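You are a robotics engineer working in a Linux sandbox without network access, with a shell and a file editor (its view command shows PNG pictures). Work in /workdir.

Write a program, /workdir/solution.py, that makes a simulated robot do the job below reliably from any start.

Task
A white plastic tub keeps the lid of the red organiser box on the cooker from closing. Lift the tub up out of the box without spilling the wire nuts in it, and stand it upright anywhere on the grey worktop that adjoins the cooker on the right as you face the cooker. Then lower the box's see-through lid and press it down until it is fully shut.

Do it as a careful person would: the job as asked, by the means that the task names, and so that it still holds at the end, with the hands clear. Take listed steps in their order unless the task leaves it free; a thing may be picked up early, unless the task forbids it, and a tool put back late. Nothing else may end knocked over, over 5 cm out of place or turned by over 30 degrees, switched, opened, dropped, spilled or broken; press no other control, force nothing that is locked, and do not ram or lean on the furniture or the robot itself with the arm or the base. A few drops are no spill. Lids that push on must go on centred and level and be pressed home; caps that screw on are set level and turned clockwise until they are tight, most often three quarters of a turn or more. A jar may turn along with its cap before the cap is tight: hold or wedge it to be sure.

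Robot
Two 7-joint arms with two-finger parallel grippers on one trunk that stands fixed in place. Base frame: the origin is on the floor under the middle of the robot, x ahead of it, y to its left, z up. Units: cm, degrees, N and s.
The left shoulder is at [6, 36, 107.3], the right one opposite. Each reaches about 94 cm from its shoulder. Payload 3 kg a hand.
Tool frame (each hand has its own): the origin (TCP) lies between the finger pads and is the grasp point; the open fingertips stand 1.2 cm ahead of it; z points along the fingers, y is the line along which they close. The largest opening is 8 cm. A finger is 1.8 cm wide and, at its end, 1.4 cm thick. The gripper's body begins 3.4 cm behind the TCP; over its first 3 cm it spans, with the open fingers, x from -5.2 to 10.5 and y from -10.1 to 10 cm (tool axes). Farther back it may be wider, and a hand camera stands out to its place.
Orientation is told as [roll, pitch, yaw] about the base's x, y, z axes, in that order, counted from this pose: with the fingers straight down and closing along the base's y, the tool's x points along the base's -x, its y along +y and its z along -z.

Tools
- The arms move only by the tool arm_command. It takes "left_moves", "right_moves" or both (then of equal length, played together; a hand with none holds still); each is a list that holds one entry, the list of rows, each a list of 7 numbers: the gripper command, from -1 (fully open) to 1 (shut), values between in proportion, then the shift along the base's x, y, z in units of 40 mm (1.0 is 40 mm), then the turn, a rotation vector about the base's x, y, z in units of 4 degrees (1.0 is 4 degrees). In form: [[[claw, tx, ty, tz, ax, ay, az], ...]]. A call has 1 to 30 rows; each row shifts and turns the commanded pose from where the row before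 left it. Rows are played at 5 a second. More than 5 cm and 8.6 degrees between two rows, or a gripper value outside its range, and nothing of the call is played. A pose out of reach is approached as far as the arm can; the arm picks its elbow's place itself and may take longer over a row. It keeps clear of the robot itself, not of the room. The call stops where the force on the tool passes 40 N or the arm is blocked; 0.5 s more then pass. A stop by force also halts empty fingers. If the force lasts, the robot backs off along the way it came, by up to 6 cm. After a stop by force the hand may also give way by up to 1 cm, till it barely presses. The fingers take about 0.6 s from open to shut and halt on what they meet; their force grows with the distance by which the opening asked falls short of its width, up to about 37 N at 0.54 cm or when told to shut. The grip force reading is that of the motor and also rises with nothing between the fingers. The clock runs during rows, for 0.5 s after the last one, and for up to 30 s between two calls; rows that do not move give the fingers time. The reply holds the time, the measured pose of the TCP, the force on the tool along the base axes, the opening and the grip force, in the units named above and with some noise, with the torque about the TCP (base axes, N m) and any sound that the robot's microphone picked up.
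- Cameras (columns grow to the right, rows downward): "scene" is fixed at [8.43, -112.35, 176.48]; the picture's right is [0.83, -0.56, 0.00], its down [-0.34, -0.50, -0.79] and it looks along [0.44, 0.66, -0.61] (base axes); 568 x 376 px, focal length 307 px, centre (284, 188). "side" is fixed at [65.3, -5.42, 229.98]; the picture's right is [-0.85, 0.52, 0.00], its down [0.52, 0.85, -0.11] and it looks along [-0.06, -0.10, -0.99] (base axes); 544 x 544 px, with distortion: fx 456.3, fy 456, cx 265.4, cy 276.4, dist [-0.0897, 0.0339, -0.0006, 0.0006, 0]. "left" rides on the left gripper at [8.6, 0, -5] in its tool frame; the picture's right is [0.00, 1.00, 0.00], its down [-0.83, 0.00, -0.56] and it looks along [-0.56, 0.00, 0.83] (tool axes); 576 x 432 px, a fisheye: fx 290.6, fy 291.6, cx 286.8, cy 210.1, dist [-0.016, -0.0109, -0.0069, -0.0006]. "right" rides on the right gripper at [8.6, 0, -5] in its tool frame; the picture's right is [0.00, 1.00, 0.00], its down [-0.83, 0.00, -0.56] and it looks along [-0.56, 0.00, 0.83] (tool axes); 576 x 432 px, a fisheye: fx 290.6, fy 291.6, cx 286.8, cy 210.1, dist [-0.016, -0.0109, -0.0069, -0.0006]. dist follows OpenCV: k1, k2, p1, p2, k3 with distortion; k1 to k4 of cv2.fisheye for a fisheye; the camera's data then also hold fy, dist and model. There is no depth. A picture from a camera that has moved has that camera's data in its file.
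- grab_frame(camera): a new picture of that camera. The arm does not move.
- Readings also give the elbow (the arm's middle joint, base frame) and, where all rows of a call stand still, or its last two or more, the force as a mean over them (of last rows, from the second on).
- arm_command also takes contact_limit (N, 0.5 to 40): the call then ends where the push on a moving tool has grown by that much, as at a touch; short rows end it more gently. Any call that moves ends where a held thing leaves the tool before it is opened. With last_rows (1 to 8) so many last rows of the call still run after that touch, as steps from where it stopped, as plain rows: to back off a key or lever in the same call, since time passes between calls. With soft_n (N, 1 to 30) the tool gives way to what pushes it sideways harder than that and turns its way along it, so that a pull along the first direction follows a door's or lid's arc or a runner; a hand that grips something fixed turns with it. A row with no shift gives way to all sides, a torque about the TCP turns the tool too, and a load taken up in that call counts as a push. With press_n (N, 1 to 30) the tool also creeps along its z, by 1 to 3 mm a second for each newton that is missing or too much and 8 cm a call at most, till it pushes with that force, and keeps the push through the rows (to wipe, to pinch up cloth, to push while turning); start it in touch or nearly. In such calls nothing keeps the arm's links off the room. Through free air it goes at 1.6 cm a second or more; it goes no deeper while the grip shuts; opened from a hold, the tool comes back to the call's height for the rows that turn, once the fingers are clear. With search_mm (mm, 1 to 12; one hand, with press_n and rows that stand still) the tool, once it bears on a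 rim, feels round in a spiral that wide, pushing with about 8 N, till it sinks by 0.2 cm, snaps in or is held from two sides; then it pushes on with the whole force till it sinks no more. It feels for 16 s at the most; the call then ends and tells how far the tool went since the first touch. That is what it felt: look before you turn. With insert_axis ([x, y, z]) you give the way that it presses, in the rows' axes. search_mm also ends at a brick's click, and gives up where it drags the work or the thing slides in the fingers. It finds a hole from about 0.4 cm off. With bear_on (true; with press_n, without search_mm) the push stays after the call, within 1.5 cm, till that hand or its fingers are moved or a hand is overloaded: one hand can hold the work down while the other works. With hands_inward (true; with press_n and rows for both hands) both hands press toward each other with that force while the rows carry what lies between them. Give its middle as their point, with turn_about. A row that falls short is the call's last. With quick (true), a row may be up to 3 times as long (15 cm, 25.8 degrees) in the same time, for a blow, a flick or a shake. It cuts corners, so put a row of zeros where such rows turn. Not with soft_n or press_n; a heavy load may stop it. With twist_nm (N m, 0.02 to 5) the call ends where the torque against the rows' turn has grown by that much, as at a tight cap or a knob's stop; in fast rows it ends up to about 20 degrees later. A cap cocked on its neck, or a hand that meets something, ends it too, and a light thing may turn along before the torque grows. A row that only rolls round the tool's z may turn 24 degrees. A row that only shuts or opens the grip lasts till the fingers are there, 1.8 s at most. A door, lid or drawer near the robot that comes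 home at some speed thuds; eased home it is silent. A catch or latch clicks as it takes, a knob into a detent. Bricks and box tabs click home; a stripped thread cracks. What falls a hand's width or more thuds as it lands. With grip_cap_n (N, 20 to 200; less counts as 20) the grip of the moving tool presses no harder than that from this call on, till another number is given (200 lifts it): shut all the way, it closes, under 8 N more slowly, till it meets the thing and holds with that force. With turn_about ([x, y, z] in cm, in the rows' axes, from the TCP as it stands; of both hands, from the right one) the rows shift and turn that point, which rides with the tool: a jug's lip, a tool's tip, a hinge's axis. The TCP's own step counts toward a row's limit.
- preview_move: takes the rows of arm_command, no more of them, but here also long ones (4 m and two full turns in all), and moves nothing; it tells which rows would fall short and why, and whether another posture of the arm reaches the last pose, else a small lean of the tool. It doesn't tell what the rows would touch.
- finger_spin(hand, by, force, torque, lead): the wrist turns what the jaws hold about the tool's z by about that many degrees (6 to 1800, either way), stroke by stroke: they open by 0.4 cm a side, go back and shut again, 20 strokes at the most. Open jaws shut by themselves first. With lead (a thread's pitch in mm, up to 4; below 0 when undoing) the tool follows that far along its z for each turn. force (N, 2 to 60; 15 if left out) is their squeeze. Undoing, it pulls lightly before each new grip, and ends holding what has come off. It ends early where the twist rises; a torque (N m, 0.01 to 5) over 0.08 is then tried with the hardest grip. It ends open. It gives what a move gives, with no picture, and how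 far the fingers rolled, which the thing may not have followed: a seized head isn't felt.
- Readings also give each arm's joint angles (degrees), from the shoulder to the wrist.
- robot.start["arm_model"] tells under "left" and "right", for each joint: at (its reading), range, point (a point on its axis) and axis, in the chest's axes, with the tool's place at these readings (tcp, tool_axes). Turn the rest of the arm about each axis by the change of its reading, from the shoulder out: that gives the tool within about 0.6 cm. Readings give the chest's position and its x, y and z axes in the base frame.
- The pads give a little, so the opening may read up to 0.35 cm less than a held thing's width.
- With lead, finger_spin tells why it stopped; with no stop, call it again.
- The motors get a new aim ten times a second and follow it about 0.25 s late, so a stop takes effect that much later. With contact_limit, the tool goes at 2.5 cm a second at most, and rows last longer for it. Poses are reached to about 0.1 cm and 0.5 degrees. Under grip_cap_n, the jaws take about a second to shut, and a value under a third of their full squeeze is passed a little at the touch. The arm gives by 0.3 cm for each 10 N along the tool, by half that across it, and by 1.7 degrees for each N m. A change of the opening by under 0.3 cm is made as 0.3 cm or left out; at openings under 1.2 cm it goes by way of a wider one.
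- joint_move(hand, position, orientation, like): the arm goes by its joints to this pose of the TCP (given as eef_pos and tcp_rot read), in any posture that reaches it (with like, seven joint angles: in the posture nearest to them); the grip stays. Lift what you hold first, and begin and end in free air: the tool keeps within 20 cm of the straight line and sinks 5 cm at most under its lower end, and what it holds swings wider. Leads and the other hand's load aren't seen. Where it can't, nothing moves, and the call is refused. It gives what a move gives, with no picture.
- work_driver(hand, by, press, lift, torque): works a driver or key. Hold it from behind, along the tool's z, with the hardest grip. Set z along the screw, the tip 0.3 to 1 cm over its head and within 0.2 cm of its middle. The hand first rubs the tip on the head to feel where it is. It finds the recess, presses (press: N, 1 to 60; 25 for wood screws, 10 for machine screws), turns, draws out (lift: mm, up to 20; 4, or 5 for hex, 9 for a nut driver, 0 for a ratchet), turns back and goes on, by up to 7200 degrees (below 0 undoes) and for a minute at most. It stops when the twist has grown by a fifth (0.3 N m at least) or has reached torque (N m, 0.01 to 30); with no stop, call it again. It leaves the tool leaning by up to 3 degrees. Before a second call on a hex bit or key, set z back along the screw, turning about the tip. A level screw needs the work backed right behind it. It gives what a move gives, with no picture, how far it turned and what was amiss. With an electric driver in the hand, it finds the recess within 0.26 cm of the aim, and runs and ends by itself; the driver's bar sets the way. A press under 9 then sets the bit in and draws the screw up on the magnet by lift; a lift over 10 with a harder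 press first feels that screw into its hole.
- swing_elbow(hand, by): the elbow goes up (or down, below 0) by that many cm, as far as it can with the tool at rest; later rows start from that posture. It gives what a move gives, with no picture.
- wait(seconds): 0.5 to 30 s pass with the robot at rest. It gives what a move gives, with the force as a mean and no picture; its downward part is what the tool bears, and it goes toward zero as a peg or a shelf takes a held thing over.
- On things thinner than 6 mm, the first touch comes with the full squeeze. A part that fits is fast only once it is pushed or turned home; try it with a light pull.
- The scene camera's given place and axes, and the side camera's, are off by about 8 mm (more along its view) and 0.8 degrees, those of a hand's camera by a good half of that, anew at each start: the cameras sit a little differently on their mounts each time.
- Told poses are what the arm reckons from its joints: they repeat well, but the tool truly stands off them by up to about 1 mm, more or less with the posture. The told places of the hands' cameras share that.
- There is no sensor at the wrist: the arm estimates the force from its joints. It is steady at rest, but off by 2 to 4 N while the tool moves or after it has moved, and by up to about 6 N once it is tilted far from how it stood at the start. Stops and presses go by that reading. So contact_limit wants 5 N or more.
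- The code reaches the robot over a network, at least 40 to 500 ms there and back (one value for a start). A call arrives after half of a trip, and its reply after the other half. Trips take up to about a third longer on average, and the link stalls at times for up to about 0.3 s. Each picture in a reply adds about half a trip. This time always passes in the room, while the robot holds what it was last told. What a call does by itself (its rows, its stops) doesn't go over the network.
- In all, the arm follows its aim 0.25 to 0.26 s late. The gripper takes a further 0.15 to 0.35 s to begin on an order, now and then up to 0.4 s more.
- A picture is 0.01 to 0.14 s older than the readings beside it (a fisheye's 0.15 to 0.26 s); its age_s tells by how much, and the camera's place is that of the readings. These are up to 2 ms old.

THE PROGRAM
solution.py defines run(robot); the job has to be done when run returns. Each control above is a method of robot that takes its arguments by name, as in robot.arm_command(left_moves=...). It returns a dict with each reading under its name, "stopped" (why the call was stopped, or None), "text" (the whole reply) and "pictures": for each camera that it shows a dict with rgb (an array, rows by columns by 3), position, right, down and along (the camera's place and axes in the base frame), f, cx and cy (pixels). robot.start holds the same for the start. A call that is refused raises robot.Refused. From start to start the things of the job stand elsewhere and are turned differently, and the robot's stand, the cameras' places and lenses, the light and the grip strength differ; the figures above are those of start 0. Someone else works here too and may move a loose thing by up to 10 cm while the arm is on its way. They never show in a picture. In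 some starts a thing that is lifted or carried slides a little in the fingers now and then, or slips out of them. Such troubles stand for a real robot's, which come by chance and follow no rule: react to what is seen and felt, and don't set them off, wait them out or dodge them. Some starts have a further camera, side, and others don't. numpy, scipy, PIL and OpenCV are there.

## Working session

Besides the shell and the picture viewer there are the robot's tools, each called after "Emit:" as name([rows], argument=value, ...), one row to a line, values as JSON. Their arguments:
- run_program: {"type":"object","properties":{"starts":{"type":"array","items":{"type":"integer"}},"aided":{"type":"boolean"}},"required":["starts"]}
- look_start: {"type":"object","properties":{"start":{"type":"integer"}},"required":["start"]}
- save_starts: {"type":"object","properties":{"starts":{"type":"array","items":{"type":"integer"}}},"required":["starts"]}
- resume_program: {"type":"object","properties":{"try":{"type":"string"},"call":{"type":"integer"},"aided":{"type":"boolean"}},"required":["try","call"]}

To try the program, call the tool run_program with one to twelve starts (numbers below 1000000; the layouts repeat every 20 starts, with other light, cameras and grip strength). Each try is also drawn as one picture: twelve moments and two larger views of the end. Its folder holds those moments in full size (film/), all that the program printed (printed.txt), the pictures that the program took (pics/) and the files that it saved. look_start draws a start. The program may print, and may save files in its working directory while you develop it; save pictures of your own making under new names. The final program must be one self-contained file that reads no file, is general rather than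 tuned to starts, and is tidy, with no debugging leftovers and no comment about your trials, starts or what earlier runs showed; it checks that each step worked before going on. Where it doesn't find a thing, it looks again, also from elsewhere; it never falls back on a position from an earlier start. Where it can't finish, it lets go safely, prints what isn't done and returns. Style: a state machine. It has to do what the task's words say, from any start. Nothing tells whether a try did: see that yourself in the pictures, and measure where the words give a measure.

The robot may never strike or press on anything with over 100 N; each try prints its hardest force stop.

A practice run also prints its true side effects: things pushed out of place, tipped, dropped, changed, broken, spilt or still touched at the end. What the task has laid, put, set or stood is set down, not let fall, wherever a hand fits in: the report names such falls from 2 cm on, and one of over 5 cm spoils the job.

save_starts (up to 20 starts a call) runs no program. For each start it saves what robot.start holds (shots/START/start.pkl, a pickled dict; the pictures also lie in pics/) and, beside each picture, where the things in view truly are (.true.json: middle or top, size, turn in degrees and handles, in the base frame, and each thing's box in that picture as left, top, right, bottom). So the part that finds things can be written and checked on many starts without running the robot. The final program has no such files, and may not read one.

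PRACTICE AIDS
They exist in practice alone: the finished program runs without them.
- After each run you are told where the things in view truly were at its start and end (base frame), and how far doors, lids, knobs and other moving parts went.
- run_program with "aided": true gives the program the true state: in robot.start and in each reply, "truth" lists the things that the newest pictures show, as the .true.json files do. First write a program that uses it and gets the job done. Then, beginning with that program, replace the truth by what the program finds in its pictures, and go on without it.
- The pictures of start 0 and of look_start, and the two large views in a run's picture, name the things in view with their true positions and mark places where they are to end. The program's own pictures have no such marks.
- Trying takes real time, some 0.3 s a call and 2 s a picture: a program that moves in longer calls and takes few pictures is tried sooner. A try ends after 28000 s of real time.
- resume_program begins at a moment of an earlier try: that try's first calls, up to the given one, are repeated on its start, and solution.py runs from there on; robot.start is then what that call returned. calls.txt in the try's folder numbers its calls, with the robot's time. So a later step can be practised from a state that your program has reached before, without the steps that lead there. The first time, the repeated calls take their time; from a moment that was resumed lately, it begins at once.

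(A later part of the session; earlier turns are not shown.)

View /workdir/v/z.png

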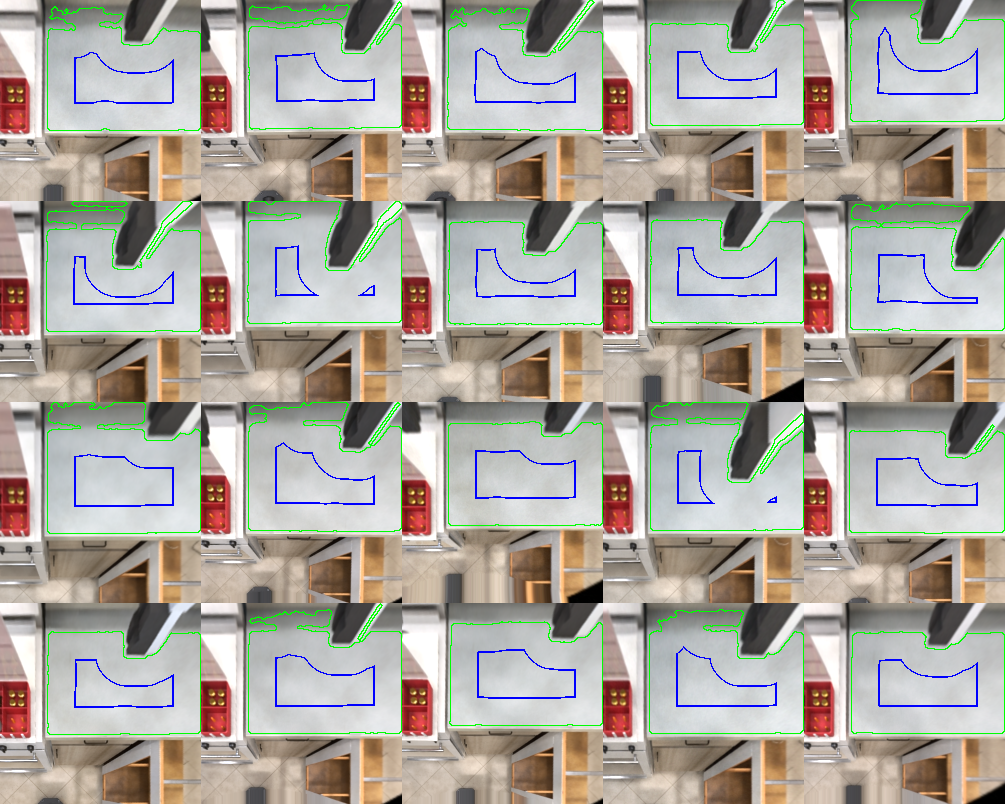

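```bash
cd /workdir; ls -la . dev runs; cat dev/see.py
```

```text
.:
total 36
drwxr-xr-x  8 agent agent 4096 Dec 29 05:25 .
drwxr-xr-x 22 root  root  4096 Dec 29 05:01 ..
drwxr-xr-x  2 agent agent 4096 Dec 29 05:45 dev
drwxr-xr-x  2 agent agent 4096 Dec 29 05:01 pics
drwxr-xr-x 12 agent agent 4096 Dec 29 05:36 runs
drwxr-xr-x 22 agent agent 4096 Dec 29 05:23 shots
-rw-r--r--  1 agent agent 4070 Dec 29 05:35 solution.py
drwxr-xr-x  3 agent agent 4096 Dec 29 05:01 start0
drwxr-xr-x  2 agent agent 4096 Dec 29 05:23 v

dev:
total 100
drwxr-xr-x 2 agent agent  4096 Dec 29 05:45 .
drwxr-xr-x 8 agent agent  4096 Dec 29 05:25 ..
-rw-r--r-- 1 agent agent  2102 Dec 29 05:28 base.py
-rw-r--r-- 1 agent agent  2028 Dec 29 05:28 cam.py
-rw-r--r-- 1 agent agent   997 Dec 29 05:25 e1.py
-rw-r--r-- 1 agent agent  2500 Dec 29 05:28 e2.py
-rw-r--r-- 1 agent agent  1968 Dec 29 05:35 e3.py
-rw-r--r-- 1 agent agent   466 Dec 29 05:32 mos.py
-rw-r--r-- 1 agent agent  1263 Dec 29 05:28 ov.py
-rw-r--r-- 1 agent agent 14206 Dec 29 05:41 p_head.py
-rw-r--r-- 1 agent agent 19170 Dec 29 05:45 see.py
-rw-r--r-- 1 agent agent   792 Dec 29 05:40 t1.py
-rw-r--r-- 1 agent agent  1666 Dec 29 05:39 t2.py
-rw-r--r-- 1 agent agent  1964 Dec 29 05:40 t3.py
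-rw-r--r-- 1 agent agent  1566 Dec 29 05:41 t4.py
-rw-r--r-- 1 agent agent   792 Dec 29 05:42 t5.py
-rw-r--r-- 1 agent agent  2752 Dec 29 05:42 t6.py
-rw-r--r-- 1 agent agent  1124 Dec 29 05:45 t7.py

runs:
total 48
drwxr-xr-x 12 agent agent 4096 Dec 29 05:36 .
drwxr-xr-x  8 agent agent 4096 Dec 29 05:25 ..
drwxr-xr-x  4 agent agent 4096 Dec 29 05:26 002_start0
drwxr-xr-x  4 agent agent 4096 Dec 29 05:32 003_start0
drwxr-xr-x  4 agent agent 4096 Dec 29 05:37 004_start20
drwxr-xr-x  4 agent agent 4096 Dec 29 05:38 004_start22
drwxr-xr-x  4 agent agent 4096 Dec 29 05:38 004_start24
drwxr-xr-x  4 agent agent 4096 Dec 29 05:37 004_start25
drwxr-xr-x  4 agent agent 4096 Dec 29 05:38 004_start28
drwxr-xr-x  4 agent agent 4096 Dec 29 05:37 004_start31
drwxr-xr-x  4 agent agent 4096 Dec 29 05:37 004_start32
drwxr-xr-x  4 agent agent 4096 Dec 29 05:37 004_start35
"""Takes the tub out of the organiser box, stands it on the worktop and presses the lid shut.

Units are cm, degrees and N, in the robot's base frame. Only the shapes of the things are known
beforehand; their places come from the hand cameras and from touch. Job is the state machine.
"""
from collections import Counter
from dataclasses import dataclass
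from enum import Enum, auto
from itertools import product

import cv2
import numpy as np
from scipy import ndimage
from scipy.optimize import least_squares
from scipy.spatial.transform import Rotation

UP = np.array([0.0, 0.0, 1.0])

# The things.
BOX_DEPTH, BOX_WIDTH, BOX_HEIGHT, BOX_WALL, BOX_FLOOR = 23.8, 36.0, 4.6, 0.6, 0.5
DIVIDER_ASIDE, DIVIDER_DROP = 6.0, 0.2
HINGE_BACK, HINGE_RISE = 12.25, 0.9
LID_LENGTH, LID_SKIN, TAB_LENGTH, TAB_WIDTH = 24.4, 0.4, 2.1, 8.0
TUB_RADIUS, TUB_HEIGHT, TUB_TAPER = 4.38, 8.0, 6.4

# The gripper, in its tool frame.
FULL_OPENING, FINGERTIP, FINGER_HALF_WIDTH = 8.0, 1.2, 0.9
PAD_CORNER = (0.85, 0.95, 1.1)
FINGERS_DOWN = np.diag([-1.0, 1.0, -1.0])
HAND_HULL = np.array([*product(np.linspace(-5.2, 10.5, 6), np.linspace(-10.1, 10.1, 7), (-3.4, -6.4)),
                      *product((-6.0, 0.0, 6.0), (-6.0, 0.0, 6.0), np.arange(-26.0, -8.0, 4.0))])

# The handling.
PINCH_DEPTH = 1.4           # of the TCP under the rim
PINCH_OPENING = 3.2
PINCH_FORCE = 20
HOVER = 7.0                 # of the hand over the pinch, where it takes its last look
CARRY_GAP = 2.8             # of the tub's foot over what it passes
WORKTOP_ROOM = (14.0, 11.0, 8.0)    # wanted round the tub's middle, the best first
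REACH_SPARE = 2.2           # of the wrist, short of a stretched arm
PRESS_RADIUS = 23.0         # of the fingertips from the hinge
PRESS_FORCES = (16, 26, 36)


def unit(vector):
    return vector / np.linalg.norm(vector, axis=-1, keepdims=True)


def heading(degrees):
    """Level unit vectors at these angles from the base's x."""
    angle = np.radians(degrees)
    return np.stack([np.cos(angle), np.sin(angle), np.zeros_like(angle)], axis=-1)


def turn(axis, degrees):
    return Rotation.from_rotvec(np.radians(degrees) * np.asarray(axis, float)).as_matrix()


def level_grid(middle, steps):
    return middle + np.stack(np.broadcast_arrays(steps[:, None], steps[None, :], 0.0), axis=-1)


def segments(ends, spacing):
    """Points along straight segments, and their tangents."""
    points, tangents = [], []
    for first, last in np.asarray(ends, float):
        count = max(2, int(np.linalg.norm(last - first) / spacing))
        points.append(np.linspace(first, last, count))
        tangents.append(np.tile(unit(last - first), (count, 1)))
    return np.vstack(points), np.vstack(tangents)


@dataclass
class Pose:
    """A place of the TCP, with the tool's axes as columns."""
    point: np.ndarray
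    axes: np.ndarray

    def shifted(self, by):
        return Pose(self.point + by, self.axes)

    def turn_to(self, other):
        return Rotation.from_matrix(other.axes @ self.axes.T).as_rotvec(degrees=True)

    def towards(self, other, share):
        return Pose(self.point + share * (other.point - self.point), turn(self.turn_to(other), share) @ self.axes)

    def distance(self, other):
        return float(np.linalg.norm(other.point - self.point))

    def place(self, points):
        return self.point + points @ self.axes.T


@dataclass
class Box:
    """The organiser: the middle of its open top, the way from front to hinge, the lid's angle."""
    top: np.ndarray
    yaw: float
    lid: float = None

    @property
    def axes(self):
        """Rows: towards the hinge, along it to the left, up."""
        return np.array([heading(self.yaw), heading(self.yaw + 90.0), UP])

    @property
    def hinge(self):
        return self.place([HINGE_BACK, 0.0, HINGE_RISE])

    def place(self, points):
        return self.top + np.asarray(points, float) @ self.axes

    def local(self, points):
        return (points - self.top) @ self.axes.T

    def covers(self, point, margin=0.0):
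        return bool(np.all(np.abs(self.local(point)[:2]) < np.array([BOX_DEPTH, BOX_WIDTH]) / 2 + margin))

    def lid_axes(self, angle):
        """Rows: outward from the hinge, along it to the left, out of the lid's upper face."""
        return np.diag([-1.0, 1.0, 1.0]) @ self.axes @ turn(self.axes[1], angle).T

    def on_lid(self, angle, points):
        return self.hinge + np.asarray(points, float) @ self.lid_axes(angle)

    def lid_distance(self, points):
        length = LID_LENGTH + TAB_LENGTH
        local = (points - self.on_lid(self.lid, [length / 2, 0, 0])) @ self.lid_axes(self.lid).T
        return float(np.linalg.norm(np.maximum(np.abs(local) - [length / 2, BOX_WIDTH / 2, 0], 0), axis=-1).min())

    def hand_axes(self, lean):
        """The tool square to the box, its fingers leaning from straight down towards the hinge."""
        return turn(UP, self.yaw) @ turn([0, 1, 0], -lean) @ FINGERS_DOWN


@dataclass
class Tub:
    """The middle of the tub's rim and the axis that points out of its mouth."""
    rim: np.ndarray
    axis: np.ndarray

    @property
    def tilt(self):
        return float(np.degrees(np.arccos(np.clip(self.axis[2], -1, 1))))

    @property
    def foot(self):
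        return self.rim - TUB_HEIGHT * self.axis

    @property
    def frame(self):
        return Pose(self.rim, Rotation.align_vectors([self.axis], [UP])[0].as_matrix())


@dataclass
class Worktop:
    """A grid of points on the worktop's level, each with its distance to the nearest edge or thing."""
    points: np.ndarray
    room: np.ndarray

    def room_at(self, point):
        return float(self.room.flat[np.linalg.norm(self.points - point, axis=-1).argmin()])

    def spot(self, room, near):
        free = self.points[self.room >= room]
        return free[np.linalg.norm(free - near, axis=1).argmin()] if len(free) else None


# ------------------------------------------------------------------------------------ seeing

class View:
    """A hand camera's picture, white-balanced, with its fisheye model.

    mount is how far the camera truly sits from its told place, in the picture's axes.
    """

    def __init__(self, picture, mount):
        rgb = np.asarray(picture["rgb"], np.float32)
        least = rgb.min(axis=2)
        white = np.median(rgb[least >= np.percentile(least, 75)], axis=0)
        red, green, blue = np.moveaxis(cv2.GaussianBlur(rgb / np.maximum(white, 1), (0, 0), 0.7), 2, 0)
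        self.colours = np.dstack([red, green, blue])
        self.whiteness = (green + blue) / 2
        self.redness = red - green - np.maximum(green - blue, 0)
        self.deep_red = self.redness > 0.3 * (red + green + 0.1)
        self.axes = np.array([picture["right"], picture["down"], picture["along"]], float)
        self.origin = np.array(picture["position"], float) + mount @ self.axes
        self.focal = np.array([picture["f"], picture.get("fy", picture["f"])], float)
        self.centre = np.array([picture["cx"], picture["cy"]], float)
        self.bend = np.append(np.asarray(picture.get("dist", np.zeros(4)), float)[3::-1], 1.0)

    def pixels(self, points):
        local = (points - self.origin) @ self.axes.T
        across = np.linalg.norm(local[..., :2], axis=-1) + 1e-9
        angle = np.minimum(np.arctan2(across, local[..., 2]), 1.35)
        stretch = angle * np.polyval(self.bend, angle ** 2) / across
        return local[..., :2] * stretch[..., None] * self.focal + self.centre

    def rays(self, pixels):
        flat = (pixels - self.centre) / self.focal
        bent = np.linalg.norm(flat, axis=-1, keepdims=True) + 1e-9
        angle = bent
        for _ in range(8):
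            angle = bent / np.polyval(self.bend, np.minimum(angle, 1.35) ** 2)
        return np.concatenate([flat * np.sin(angle) / bent, np.cos(angle)], axis=-1) @ self.axes

    def shows(self, points):
        """Which points lie in the picture, clear of its dark corners and of the gripper's body."""
        pixels = self.pixels(points)
        rows, columns = self.whiteness.shape
        flat = (pixels - self.centre) / self.focal
        inside = np.all((pixels > 3) & (pixels < [columns - 4, rows - 4]), axis=-1)
        above_body = flat[..., 1] < 0.6 - 0.22 * flat[..., 0] ** 2
        return inside & above_body & (np.linalg.norm(flat, axis=-1) < 0.97)

    @staticmethod
    def read(channel, pixels):
        """A channel's values at a two-dimensional array of pixel places."""
        return cv2.remap(np.asarray(channel, np.float32), pixels.astype(np.float32), None, cv2.INTER_LINEAR,
                         borderMode=cv2.BORDER_REPLICATE)

    def across(self, channel, points, tangents, offsets):
        """A channel's profiles across a curve: the points' pixels, their normals and the profiles."""
        pixels = self.pixels(points)
        normals = unit(self.pixels(points + 0.05 * tangents) - pixels + 1e-9)[:, ::-1] * [1.0, -1.0]
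        return pixels, normals, self.read(channel, pixels[:, None] + offsets[:, None] * normals[:, None])


def find_mount(view, pose, opening):
    """How far the camera sits from its told place, from where the black finger pads show; or None."""
    face, thick, tip = PAD_CORNER
    edges = [((y, tip), (0.0, 1.0)) for y in np.linspace(0.15, thick - 0.15, 8)]
    edges += [((thick, z), (1.0, 0.0)) for z in np.linspace(tip - 1.4, tip - 0.15, 8)]
    dark = [np.subtract(point, 0.07 * np.array(outward)) for point, outward in edges]
    dark += list(product((0.3, thick - 0.3), (tip - 0.4, tip - 1.2)))
    light = [np.add(point, 0.07 * np.array(outward)) for point, outward in edges]
    points = pose.place(np.array([(face, side * (opening / 2 + y), z) for y, z in dark + light for side in (-1, 1)]))
    weights = np.repeat([0.5 / len(dark), -0.5 / len(light)], [2 * len(dark), 2 * len(light)])
    darkness = np.clip((0.5 - cv2.GaussianBlur(view.colours.max(axis=2), (0, 0), 0.7)) / 0.25, 0, 1)
    mount = np.zeros(3)
    for step, counts in ((0.12, (11, 11, 20)), (0.03, (5, 5, 8))):
        trials = mount + step * np.array(list(product(*(range(-count, count + 1) for count in counts))))
        scores = view.read(darkness, view.pixels(points - (trials @ view.axes)[:, None])) @ weights
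        mount = trials[scores.argmax()]
    return mount if scores.max() > 0.55 else None


def fit_ridges(view, channel, curve, pose, reaches, prior=lambda pose: []):
    """Shifts a pose until curve(pose) lies on thin bright lines of the channel.

    Returns the pose and the share of the curve that shows such a line.
    """
    for reach in reaches:
        points, tangents = curve(pose)
        offsets = np.arange(-reach - 2.0, reach + 2.1, 0.25)
        pixels, normals, profiles = view.across(channel, points, tangents, offsets)
        ridges = 2 * profiles[:, 8:-8] - profiles[:, :-16] - profiles[:, 16:]
        shift = offsets[8:-8][ridges.argmax(axis=1)]
        weight = np.clip(ridges.max(axis=1) / 0.08, 0, 1) * (np.abs(shift) < reach) * view.shows(points)
        found = pixels + shift[:, None] * normals

        def gaps(trial):
            return ((view.pixels(curve(trial)[0]) - found) * normals).sum(axis=1)

        pose = least_squares(lambda trial: np.append(weight * gaps(trial), prior(trial)), pose,
                             loss="cauchy", f_scale=0.4 * reach, max_nfev=30).x
    return pose, float(np.mean(weight * (np.abs(gaps(pose)) < 1.0)))


def red_patches(view):
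    """The edge pixels of the largest deep red patches in a picture."""
    red = ndimage.binary_opening(view.deep_red, np.ones((2, 2)))
    labels, _ = ndimage.label(ndimage.binary_dilation(red, iterations=2))
    areas = np.bincount(labels[red], minlength=1)
    for label in np.argsort(-areas)[:3]:
        if areas[label] > 600:
            patch = red & (labels == label)
            yield np.argwhere(patch & ~ndimage.binary_erosion(patch))[:, ::-1].astype(float)


def box_behind(view, edge):
    """A rough pose (x, y, z, yaw) of the box whose red silhouette has these edge pixels."""
    rays = view.rays(edge)
    forward = unit(rays.mean(axis=0))
    sideways = unit(np.cross(forward, view.axes[1]))
    directions = heading(np.arange(0.0, 360.0, 5.0))[:, :2] @ np.array([sideways, np.cross(forward, sideways)])
    x, y = BOX_DEPTH / 2 - BOX_WALL, BOX_WIDTH / 2 - BOX_WALL
    corners = list(product((-x, x), (-y, y), (0.0, BOX_WALL - BOX_HEIGHT)))

    def extents(vectors):
        return (vectors @ directions.T / np.maximum(vectors @ forward, 0.1)[:, None]).max(axis=0) * view.focal[0]

    level = rays[:, :2] / np.maximum(-rays[:, 2:], 0.05)
    middle, sides, angle = cv2.minAreaRect(level.astype(np.float32))
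    drop = np.sqrt(BOX_DEPTH * BOX_WIDTH / max(sides[0] * sides[1], 1e-3))
    yaw = (angle + (90.0 if sides[0] > sides[1] else 0.0) + 90.0) % 180.0 - 90.0
    seen = extents(rays)
    return least_squares(lambda pose: extents(Box(pose[:3], pose[3]).place(corners) - view.origin) - seen,
                         np.append(view.origin + drop * np.array([*middle, -1.0]), yaw), loss="soft_l1").x


def find_box(view, known=None):
    """The box, fitted to the tops of its walls and dividers, or None."""
    x, y = (BOX_DEPTH - BOX_WALL) / 2, (BOX_WIDTH - BOX_WALL) / 2
    lengthwise = [(-x, 0.0), (0.0, -DIVIDER_DROP), (x, 0.0)]
    crosswise = [(-y, 0.0), (-DIVIDER_ASIDE, -DIVIDER_DROP), (DIVIDER_ASIDE, -DIVIDER_DROP), (y, 0.0)]
    points, tangents = segments([[(at, 1.5 - y, z), (at, y - 1.5, z)] for at, z in lengthwise]
                                + [[(1.5 - x, at, z), (x - 1.5, at, z)] for at, z in crosswise], 0.8)

    def curve(pose):
        box = Box(pose[:3], pose[3])
        return box.place(points), tangents @ box.axes

    guesses = [box_behind(view, edge) for edge in red_patches(view)]
    if known is not None:
        guesses.append(np.append(known.top, known.yaw))
    fits = [fit_ridges(view, view.redness, curve, guess, (6, 4, 2, 2)) for guess in guesses]
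    pose, share = max(fits, key=lambda fit: fit[1], default=(None, 0.0))
    return Box(pose[:3], pose[3]) if share > 0.55 else None


def find_lid(view, box):
    """The angle at which the lid's outline meets edges and no bare red shows through it, or None."""
    half, tab, end = BOX_WIDTH / 2, TAB_WIDTH / 2, LID_LENGTH + TAB_LENGTH
    edges = [[(6, -half), (LID_LENGTH, -half)], [(LID_LENGTH, -half), (LID_LENGTH, -tab)], [(end, -tab), (end, tab)],
             [(LID_LENGTH, tab), (LID_LENGTH, half)], [(LID_LENGTH, half), (6, half)]]
    points, tangents = segments(np.pad(edges, ((0, 0), (0, 0), (0, 1))), 0.4)
    face = np.array([list(product(np.arange(2.0, LID_LENGTH - 1), np.arange(2 - half, half - 1), [0.0]))])
    bare = view.deep_red.astype(np.float32)

    def score(angle):
        outline, covered = box.on_lid(angle, points), box.on_lid(angle, face)
        steps = []
        for channel in (view.whiteness, 3.0 * view.redness):
            profiles = view.across(channel, outline, tangents @ box.lid_axes(angle), np.arange(-3.0, 3.1))[2]
            steps.append(ndimage.uniform_filter1d(profiles[:, 2:] - profiles[:, :-2], 5, axis=0))
        strength = np.hypot(*steps) @ np.array([1, 2, 3, 2, 1]) / 9
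        return (np.mean(np.tanh(strength / 0.08) * view.shows(outline))
                - np.mean(view.read(bare, view.pixels(covered)) * view.shows(covered)))

    angles = np.arange(-4.0, 106.0, 0.5)
    scores = np.array([score(angle) for angle in angles])
    return float(angles[scores.argmax()]) if scores.max() > 0.45 else None


def ring_candidates(view, middle, span):
    """The likeliest middles of a level rim at the height of middle and within span of it, with scores."""
    cell, margin = 0.2, 26
    size = int(span / cell)
    grid = level_grid(middle, cell * np.arange(-size - margin, size + margin + 1))
    blur = max(0.3, 0.4 * cell * view.focal[0] / np.linalg.norm(middle - view.origin))
    flat = view.read(cv2.GaussianBlur(view.whiteness, (0, 0), blur), view.pixels(grid))
    shown = view.shows(grid)

    def shifted(image, by):
        row, column = margin + np.rint(by[:2] / cell).astype(int)
        return image[row:row + 2 * size + 1, column:column + 2 * size + 1]

    score = 0.0
    for way in heading(np.arange(0.0, 360.0, 7.5)):
        inside, on, outside = (shifted(flat, (TUB_RADIUS + step) * way) for step in (-0.45, 0.0, 0.45))
        score = score + np.clip(2 * on - inside - outside, -0.1, 0.1) * shifted(shown, TUB_RADIUS * way)
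    peaks = np.argwhere(score == ndimage.maximum_filter(score, 15))
    peaks = peaks[np.argsort(-score[tuple(peaks.T)])[:2]]
    return [(score[row, column], grid[row + margin, column + margin]) for row, column in peaks]


def fit_tub(view, guess):
    """Fits the rim from a guess; returns the tub and the share of the rim that shows."""
    ring = heading(np.arange(0.0, 360.0, 4.0))
    start = guess.frame.axes

    def axes(pose):
        return start @ turn([pose[3], pose[4], 0.0], 1.0)

    def curve(pose):
        return pose[:3] + TUB_RADIUS * ring @ axes(pose).T, np.cross(UP, ring) @ axes(pose).T

    pose, share = fit_ridges(view, view.whiteness, curve, np.append(guess.rim, [0.0, 0.0]), (5, 3, 2, 2),
                             prior=lambda pose: 0.1 * pose[3:])
    return Tub(pose[:3], axes(pose)[:, 2]), share


def find_tub(view, middle, span, heights=(-1.2, -0.6, 0.0, 0.6, 1.2)):
    """The tub with its rim within span of middle and about one of these heights over it, or None."""
    candidates = [found for height in heights for found in ring_candidates(view, middle + height * UP, span)]
    candidates.sort(key=lambda found: -found[0])
    tub, share = max((fit_tub(view, Tub(rim, UP)) for _, rim in candidates[:5]), key=lambda fit: fit[1])
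    return tub if share > 0.7 else None


def find_worktop(view, box):
    """The widest plain grey area at the cooker's level that begins near the box's right side, or None."""
    cell = 0.5
    grid = level_grid(box.place([5.0, -BOX_WIDTH / 2 - 35.0, -BOX_HEIGHT]), np.arange(-50.0, 50.1, cell))
    colours = view.read(cv2.GaussianBlur(view.colours, (0, 0), 1.0), view.pixels(grid))
    logs = np.log(cv2.GaussianBlur(colours, (0, 0), 0.7) + 0.05)
    light, warmth = logs.mean(axis=2), logs[..., 0] - logs[..., 2]
    steepness = np.hypot(np.hypot(*np.gradient(light)), 2.0 * np.hypot(*np.gradient(warmth))) / cell
    local = box.local(grid)
    beyond = -local[..., 1] - BOX_WIDTH / 2
    plain = (steepness < 0.06) & (np.abs(warmth) < 0.15) & (light > -1.0) & (beyond > 0) & view.shows(grid)
    labels, _ = ndimage.label(ndimage.binary_opening(plain, iterations=2))
    beside = labels[(beyond < 35.0) & (local[..., 0] > 0) & (local[..., 0] < BOX_DEPTH) & (labels > 0)]
    if not beside.size:
        return None
    top = labels == np.bincount(beside).argmax()
    holes, count = ndimage.label(ndimage.binary_fill_holes(top) & ~top)
    for hole in range(1, count + 1):
        if steepness[holes == hole].max() < 0.12:   # a gleam or a soft shadow, not a thing
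            top |= holes == hole
    room = ndimage.distance_transform_edt(np.pad(top, 1))[1:-1, 1:-1] * cell
    return Worktop(grid, room) if room.max() >= WORKTOP_ROOM[-1] else None
```

```bash
cd /workdir/dev; cat base.py; echo ------; cat e3.py; echo ------; cat cam.py; echo -----; cat t7.py; echo ----; cat mos.py
```

```text
import numpy as np, cv2, pickle
from scipy.spatial.transform import Rotation as Rot
R0=np.diag([-1.,1.,-1.])
def rpy(r,p,y): return Rot.from_euler('xyz',[r,p,y],degrees=True).as_matrix()@R0
class Dev:
    def __init__(s,robot):
        s.r=robot; s.last=robot.start; s.grip={'left':-1,'right':-1}; s.log=[]
    def pose(s,h):
        return np.array(s.last[h+'_eef_pos'],float), rpy(*s.last[h+'_tcp_rot'])
    def show(s,h,tag=''):
        l=s.last
        print(tag,'t',l['time'],h,l[h+'_eef_pos'],l[h+'_tcp_rot'],'F',l[h+'_ft_force'],'w',l[h+'_gripper_width'],'gf',l[h+'_grip_force'],'q',l[h+'_joint angles'],'stop',l['stopped'],list(l.get('pictures',{})))
        for t in l.get('truth',[]) or []:
            if 'lid' in t['name']: print('      lid',t['now'])
            if 'cup' in t['name']: print('      cup',t['centre'],t['tilt'])
        extra=[x for x in l['text'].split('\n') if not x.startswith(('left_','right_','time','chest'))]
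        extra=[x for x in extra if 'joints allow' not in x]
        if extra: print('      ',extra)
    def path(s,h,poses,step=2.5,turn=5.,grip=None,tag='',hold=0,**kw):
        if grip is not None: s.grip[h]=grip
        p,R=s.pose(h); rows=[]
        for q,Q in poses:
            q=p if q is None else np.array(q,float); Q=R if Q is None else Q
            rv=Rot.from_matrix(Q@R.T).as_rotvec(degrees=True)
            n=max(1,int(np.ceil(max(np.linalg.norm(q-p)/step,np.linalg.norm(rv)/turn))))
            rows+=[[s.grip[h],*((q-p)/n/4),*(rv/n/4)]]*n
            p,R=q,Q
        rows+=[[s.grip[h],0,0,0,0,0,0]]*hold
        for i in range(0,len(rows),30):
            s.last=s.r.arm_command(**{h+'_moves':[[[float(x) for x in r] for r in rows[i:i+30]]]},**kw)
            if s.last['stopped']: break
        s.show(h,tag)
        return s.last
    def move(s,h,p=None,R=None,**kw): return s.path(h,[(p,R)],**kw)
    def snap(s,cam,tag):
        r=s.r.grab_frame(camera=cam)
        s.log.append((tag,cam,r)); pickle.dump(s.log,open('log.pkl','wb'))
        return r
def truth(reply,word):
    return [t for t in reply['truth'] if word in t['name']][0]
------
def grasp(rim,psi,th,sgn,depth=1.4,tau=6.4,r=4.35):
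    psi,tau=np.radians(psi),np.radians(tau)
    n=np.array([np.cos(psi),np.sin(psi),0]); Z=np.array([0,0,1.])
    g=-n*np.sin(tau)-Z*np.cos(tau); m=n*np.cos(tau)-Z*np.sin(tau)
    z=Rot.from_rotvec(m*np.radians(th)).apply(g); y=sgn*m
    return rim+r*n+depth*g, np.c_[np.cross(y,z),y,z]
def run(robot):
    d=Dev(robot)
    def show(h,tag=''):
        l=d.last; c=[t for t in l['truth'] if 'cup' in t['name']]; b=[t for t in l['truth'] if t['name']=='screw organiser']
        print(tag,l['time'],l[h+'_eef_pos'],'Fz',l[h+'_ft_force'][2],'w',l[h+'_gripper_width'],'gf',l[h+'_grip_force'],'cup',c and (c[0]['centre'],c[0]['tilt']),'box',b and b[0]['centre'],(l['stopped'] or '')[:150],l.get('heard',''))
    d.show=show
    cup=np.array(truth(robot.start,'cup')['centre']); rim=cup+[0,0,4]
    wt=np.array(truth(robot.start,'worktop')['top']); lid=truth(robot.start,'lid')
    d.move('left',[35,45,135],rpy(0,0,0),tag='park')
    p,R=grasp(rim,180,-12,1)
    d.path('right',[([48,0,120],R),(p+[0,0,7],R)],grip=0.1,hold=2,tag='pre'); d.snap('right','pre')
    rim=np.array(truth(d.last,'cup')['centre'])+[0,0,4]; p,R=grasp(rim,180,-12,1)
    d.path('right',[(p+[0,0,5],R),(p,R)],step=1,hold=2,contact_limit=8,tag='at')
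    d.move('right',grip=1,grip_cap_n=20,hold=6,tag='shut')
    d.move('right',p+[0,0,7],R,step=1,tag='up')
    spot=np.array([wt[0]-27+10,wt[1]+42-8,wt[2]+8])
    q,Q=grasp(spot,180,-12,1)
    for k in (1,2,3):
        if d.last['right_gripper_width']<0.1: break
        d.move('right',p+[0,-8.5*k,7],R,step=1.5,tag='carry')
    if d.last['right_gripper_width']>0.1:
        d.path('right',[(q+[0,0,2.5],R)],step=1.5,hold=2,tag='over')
    if d.last['right_gripper_width']>0.1:
        d.move('right',q-[0,0,1.5],R,step=0.14,contact_limit=5,tag='down')
    d.move('right',grip=0.2,hold=4,tag='open')
    d.move('right',d.pose('right')[0]+[0,0,10],R,step=1.5,hold=2,tag='off'); d.snap('right','off')
------
import numpy as np, cv2, pickle, json, glob
def project(pic,P):
    P=np.asarray(P,float); d=P-pic['position']
    x,y,z=d@pic['right'],d@pic['down'],d@pic['along']
    f=pic['f']; fy=pic.get('fy',f); k=pic.get('dist')
    if pic.get('model')=='fisheye':
        r=np.hypot(x,y)+1e-12; th=np.arctan2(r,z); t2=th*th
        s=th*(1+t2*(k[0]+t2*(k[1]+t2*(k[2]+t2*k[3]))))/r
        u,v=x*s,y*s
    else:
        u,v=x/z,y/z
        if k is not None:
            r2=u*u+v*v; s=1+r2*(k[0]+r2*(k[1]+r2*k[4]))
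            u,v=u*s+2*k[2]*u*v+k[3]*(r2+2*u*u),v*s+k[2]*(r2+2*v*v)+2*k[3]*u*v
    return np.stack([f*u+pic['cx'],fy*v+pic['cy']],-1)
def rays(pic,uv):
    uv=np.asarray(uv,float); a=(uv[...,0]-pic['cx'])/pic['f']; b=(uv[...,1]-pic['cy'])/pic['fy']; k=pic['dist']
    rd=np.hypot(a,b)+1e-12; th=rd.copy()
    for _ in range(12):
        t2=th*th; th=rd/(1+t2*(k[0]+t2*(k[1]+t2*(k[2]+t2*k[3]))))
    s=np.sin(th)/rd
    return (a*s)[...,None]*pic['right']+(b*s)[...,None]*pic['down']+np.cos(th)[...,None]*pic['along']
def ortho(pic,z,x0,x1,y0,y1,res):
    xs=np.arange(x1,x0,-res); ys=np.arange(y1,y0,-res)
    X,Y=np.meshgrid(xs,ys,indexing='ij')
    uv=project(pic,np.stack([X,Y,np.full_like(X,z)],-1)).astype(np.float32)
    return cv2.remap(pic['rgb'][:,:,::-1],uv[...,0],uv[...,1],cv2.INTER_CUBIC)
def grid(im,x0,x1,y0,y1,res,step=10):
    for x in np.arange(np.ceil(x0/step)*step,x1,step):
        r=int((x1-x)/res); cv2.line(im,(0,r),(12,r),(0,255,255),1); cv2.putText(im,str(int(x)),(14,r+4),0,0.4,(0,255,255),1)
        for y in np.arange(np.ceil(y0/step)*step,y1,step): cv2.circle(im,(int((y1-y)/res),r),1,(0,255,255),-1)
    for y in np.arange(np.ceil(y0/step)*step,y1,step):
        c=int((y1-y)/res); cv2.putText(im,str(int(y)),(c-10,12),0,0.4,(0,255,255),1)
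    return im
def start(s): return pickle.load(open(f'/workdir/shots/{s}/start.pkl','rb'))
def things(s):
    T={}
    for f in glob.glob(f'/workdir/shots/{s}/pics/*.true.json'):
        for t in json.load(open(f))['things']: T[t['name']]=t
    return T
-----
from cam import start, things
from base import rpy
from see import *
import time
np.set_printoptions(suppress=True,linewidth=200)
E=[];ims=[]
for s in range(20):
    d=start(s); T=things(s); c=np.array(T['empty mixing cup']['centre']); w=np.array(T['right worktop']['top'])+[-27,42,0]; V={}
    t=time.time()
    for h in('left','right'):
        m=find_mount(View(d['pictures'][h],np.zeros(3)),Pose(np.array(d[h+'_eef_pos']),rpy(*d[h+'_tcp_rot'])),d[h+'_gripper_width']); V[h]=View(d['pictures'][h],m)
    b=find_box(V['left']); tb=find_tub(V['left'],b.top+3.9*UP,20); W=find_worktop(V['right'],b); sp=W.spot(14,tb.rim)
    E.append([*m,*(b.top-c-[5.85,0,.1]),*(tb.rim-c-4*UP),find_lid(V['left'],b),*(sp-w),W.room.max(),time.time()-t])
    im=np.clip(V['right'].read(V['right'].colours,V['right'].pixels(W.points))[...,::-1]*220,0,255).astype(np.uint8); im[(W.room>0)&(W.room<.8)]=(0,255,0); im[(W.room>=14)&(W.room<14.6)]=(255,0,0); ims.append(im[::-1,::-1])
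E=np.array(E); print(np.array([E.mean(0),E.std(0),E.min(0),E.max(0)]).round(2))
cv2.imwrite('../v/z.png',np.vstack([np.hstack(ims[r*5:r*5+5]) for r in range(4)]))
----
import cv2,numpy as np,pickle,sys
L=pickle.load(open(sys.argv[1]+'/log.pkl','rb')); want=sys.argv[2:]
ims=[]
for tag,cam,r in L:
    if f'{cam}:{tag}' in want or not want:
        i=cv2.resize(r['pictures'][cam]['rgb'][:,:,::-1],(480,360),interpolation=cv2.INTER_AREA); cv2.putText(i,tag,(5,25),0,0.9,(0,255,255),2); ims.append(i)
while len(ims)%3: ims.append(ims[0]*0)
cv2.imwrite('/workdir/v/z.png',np.vstack([np.hstack(ims[r:r+3]) for r in range(0,len(ims),3)]))
```

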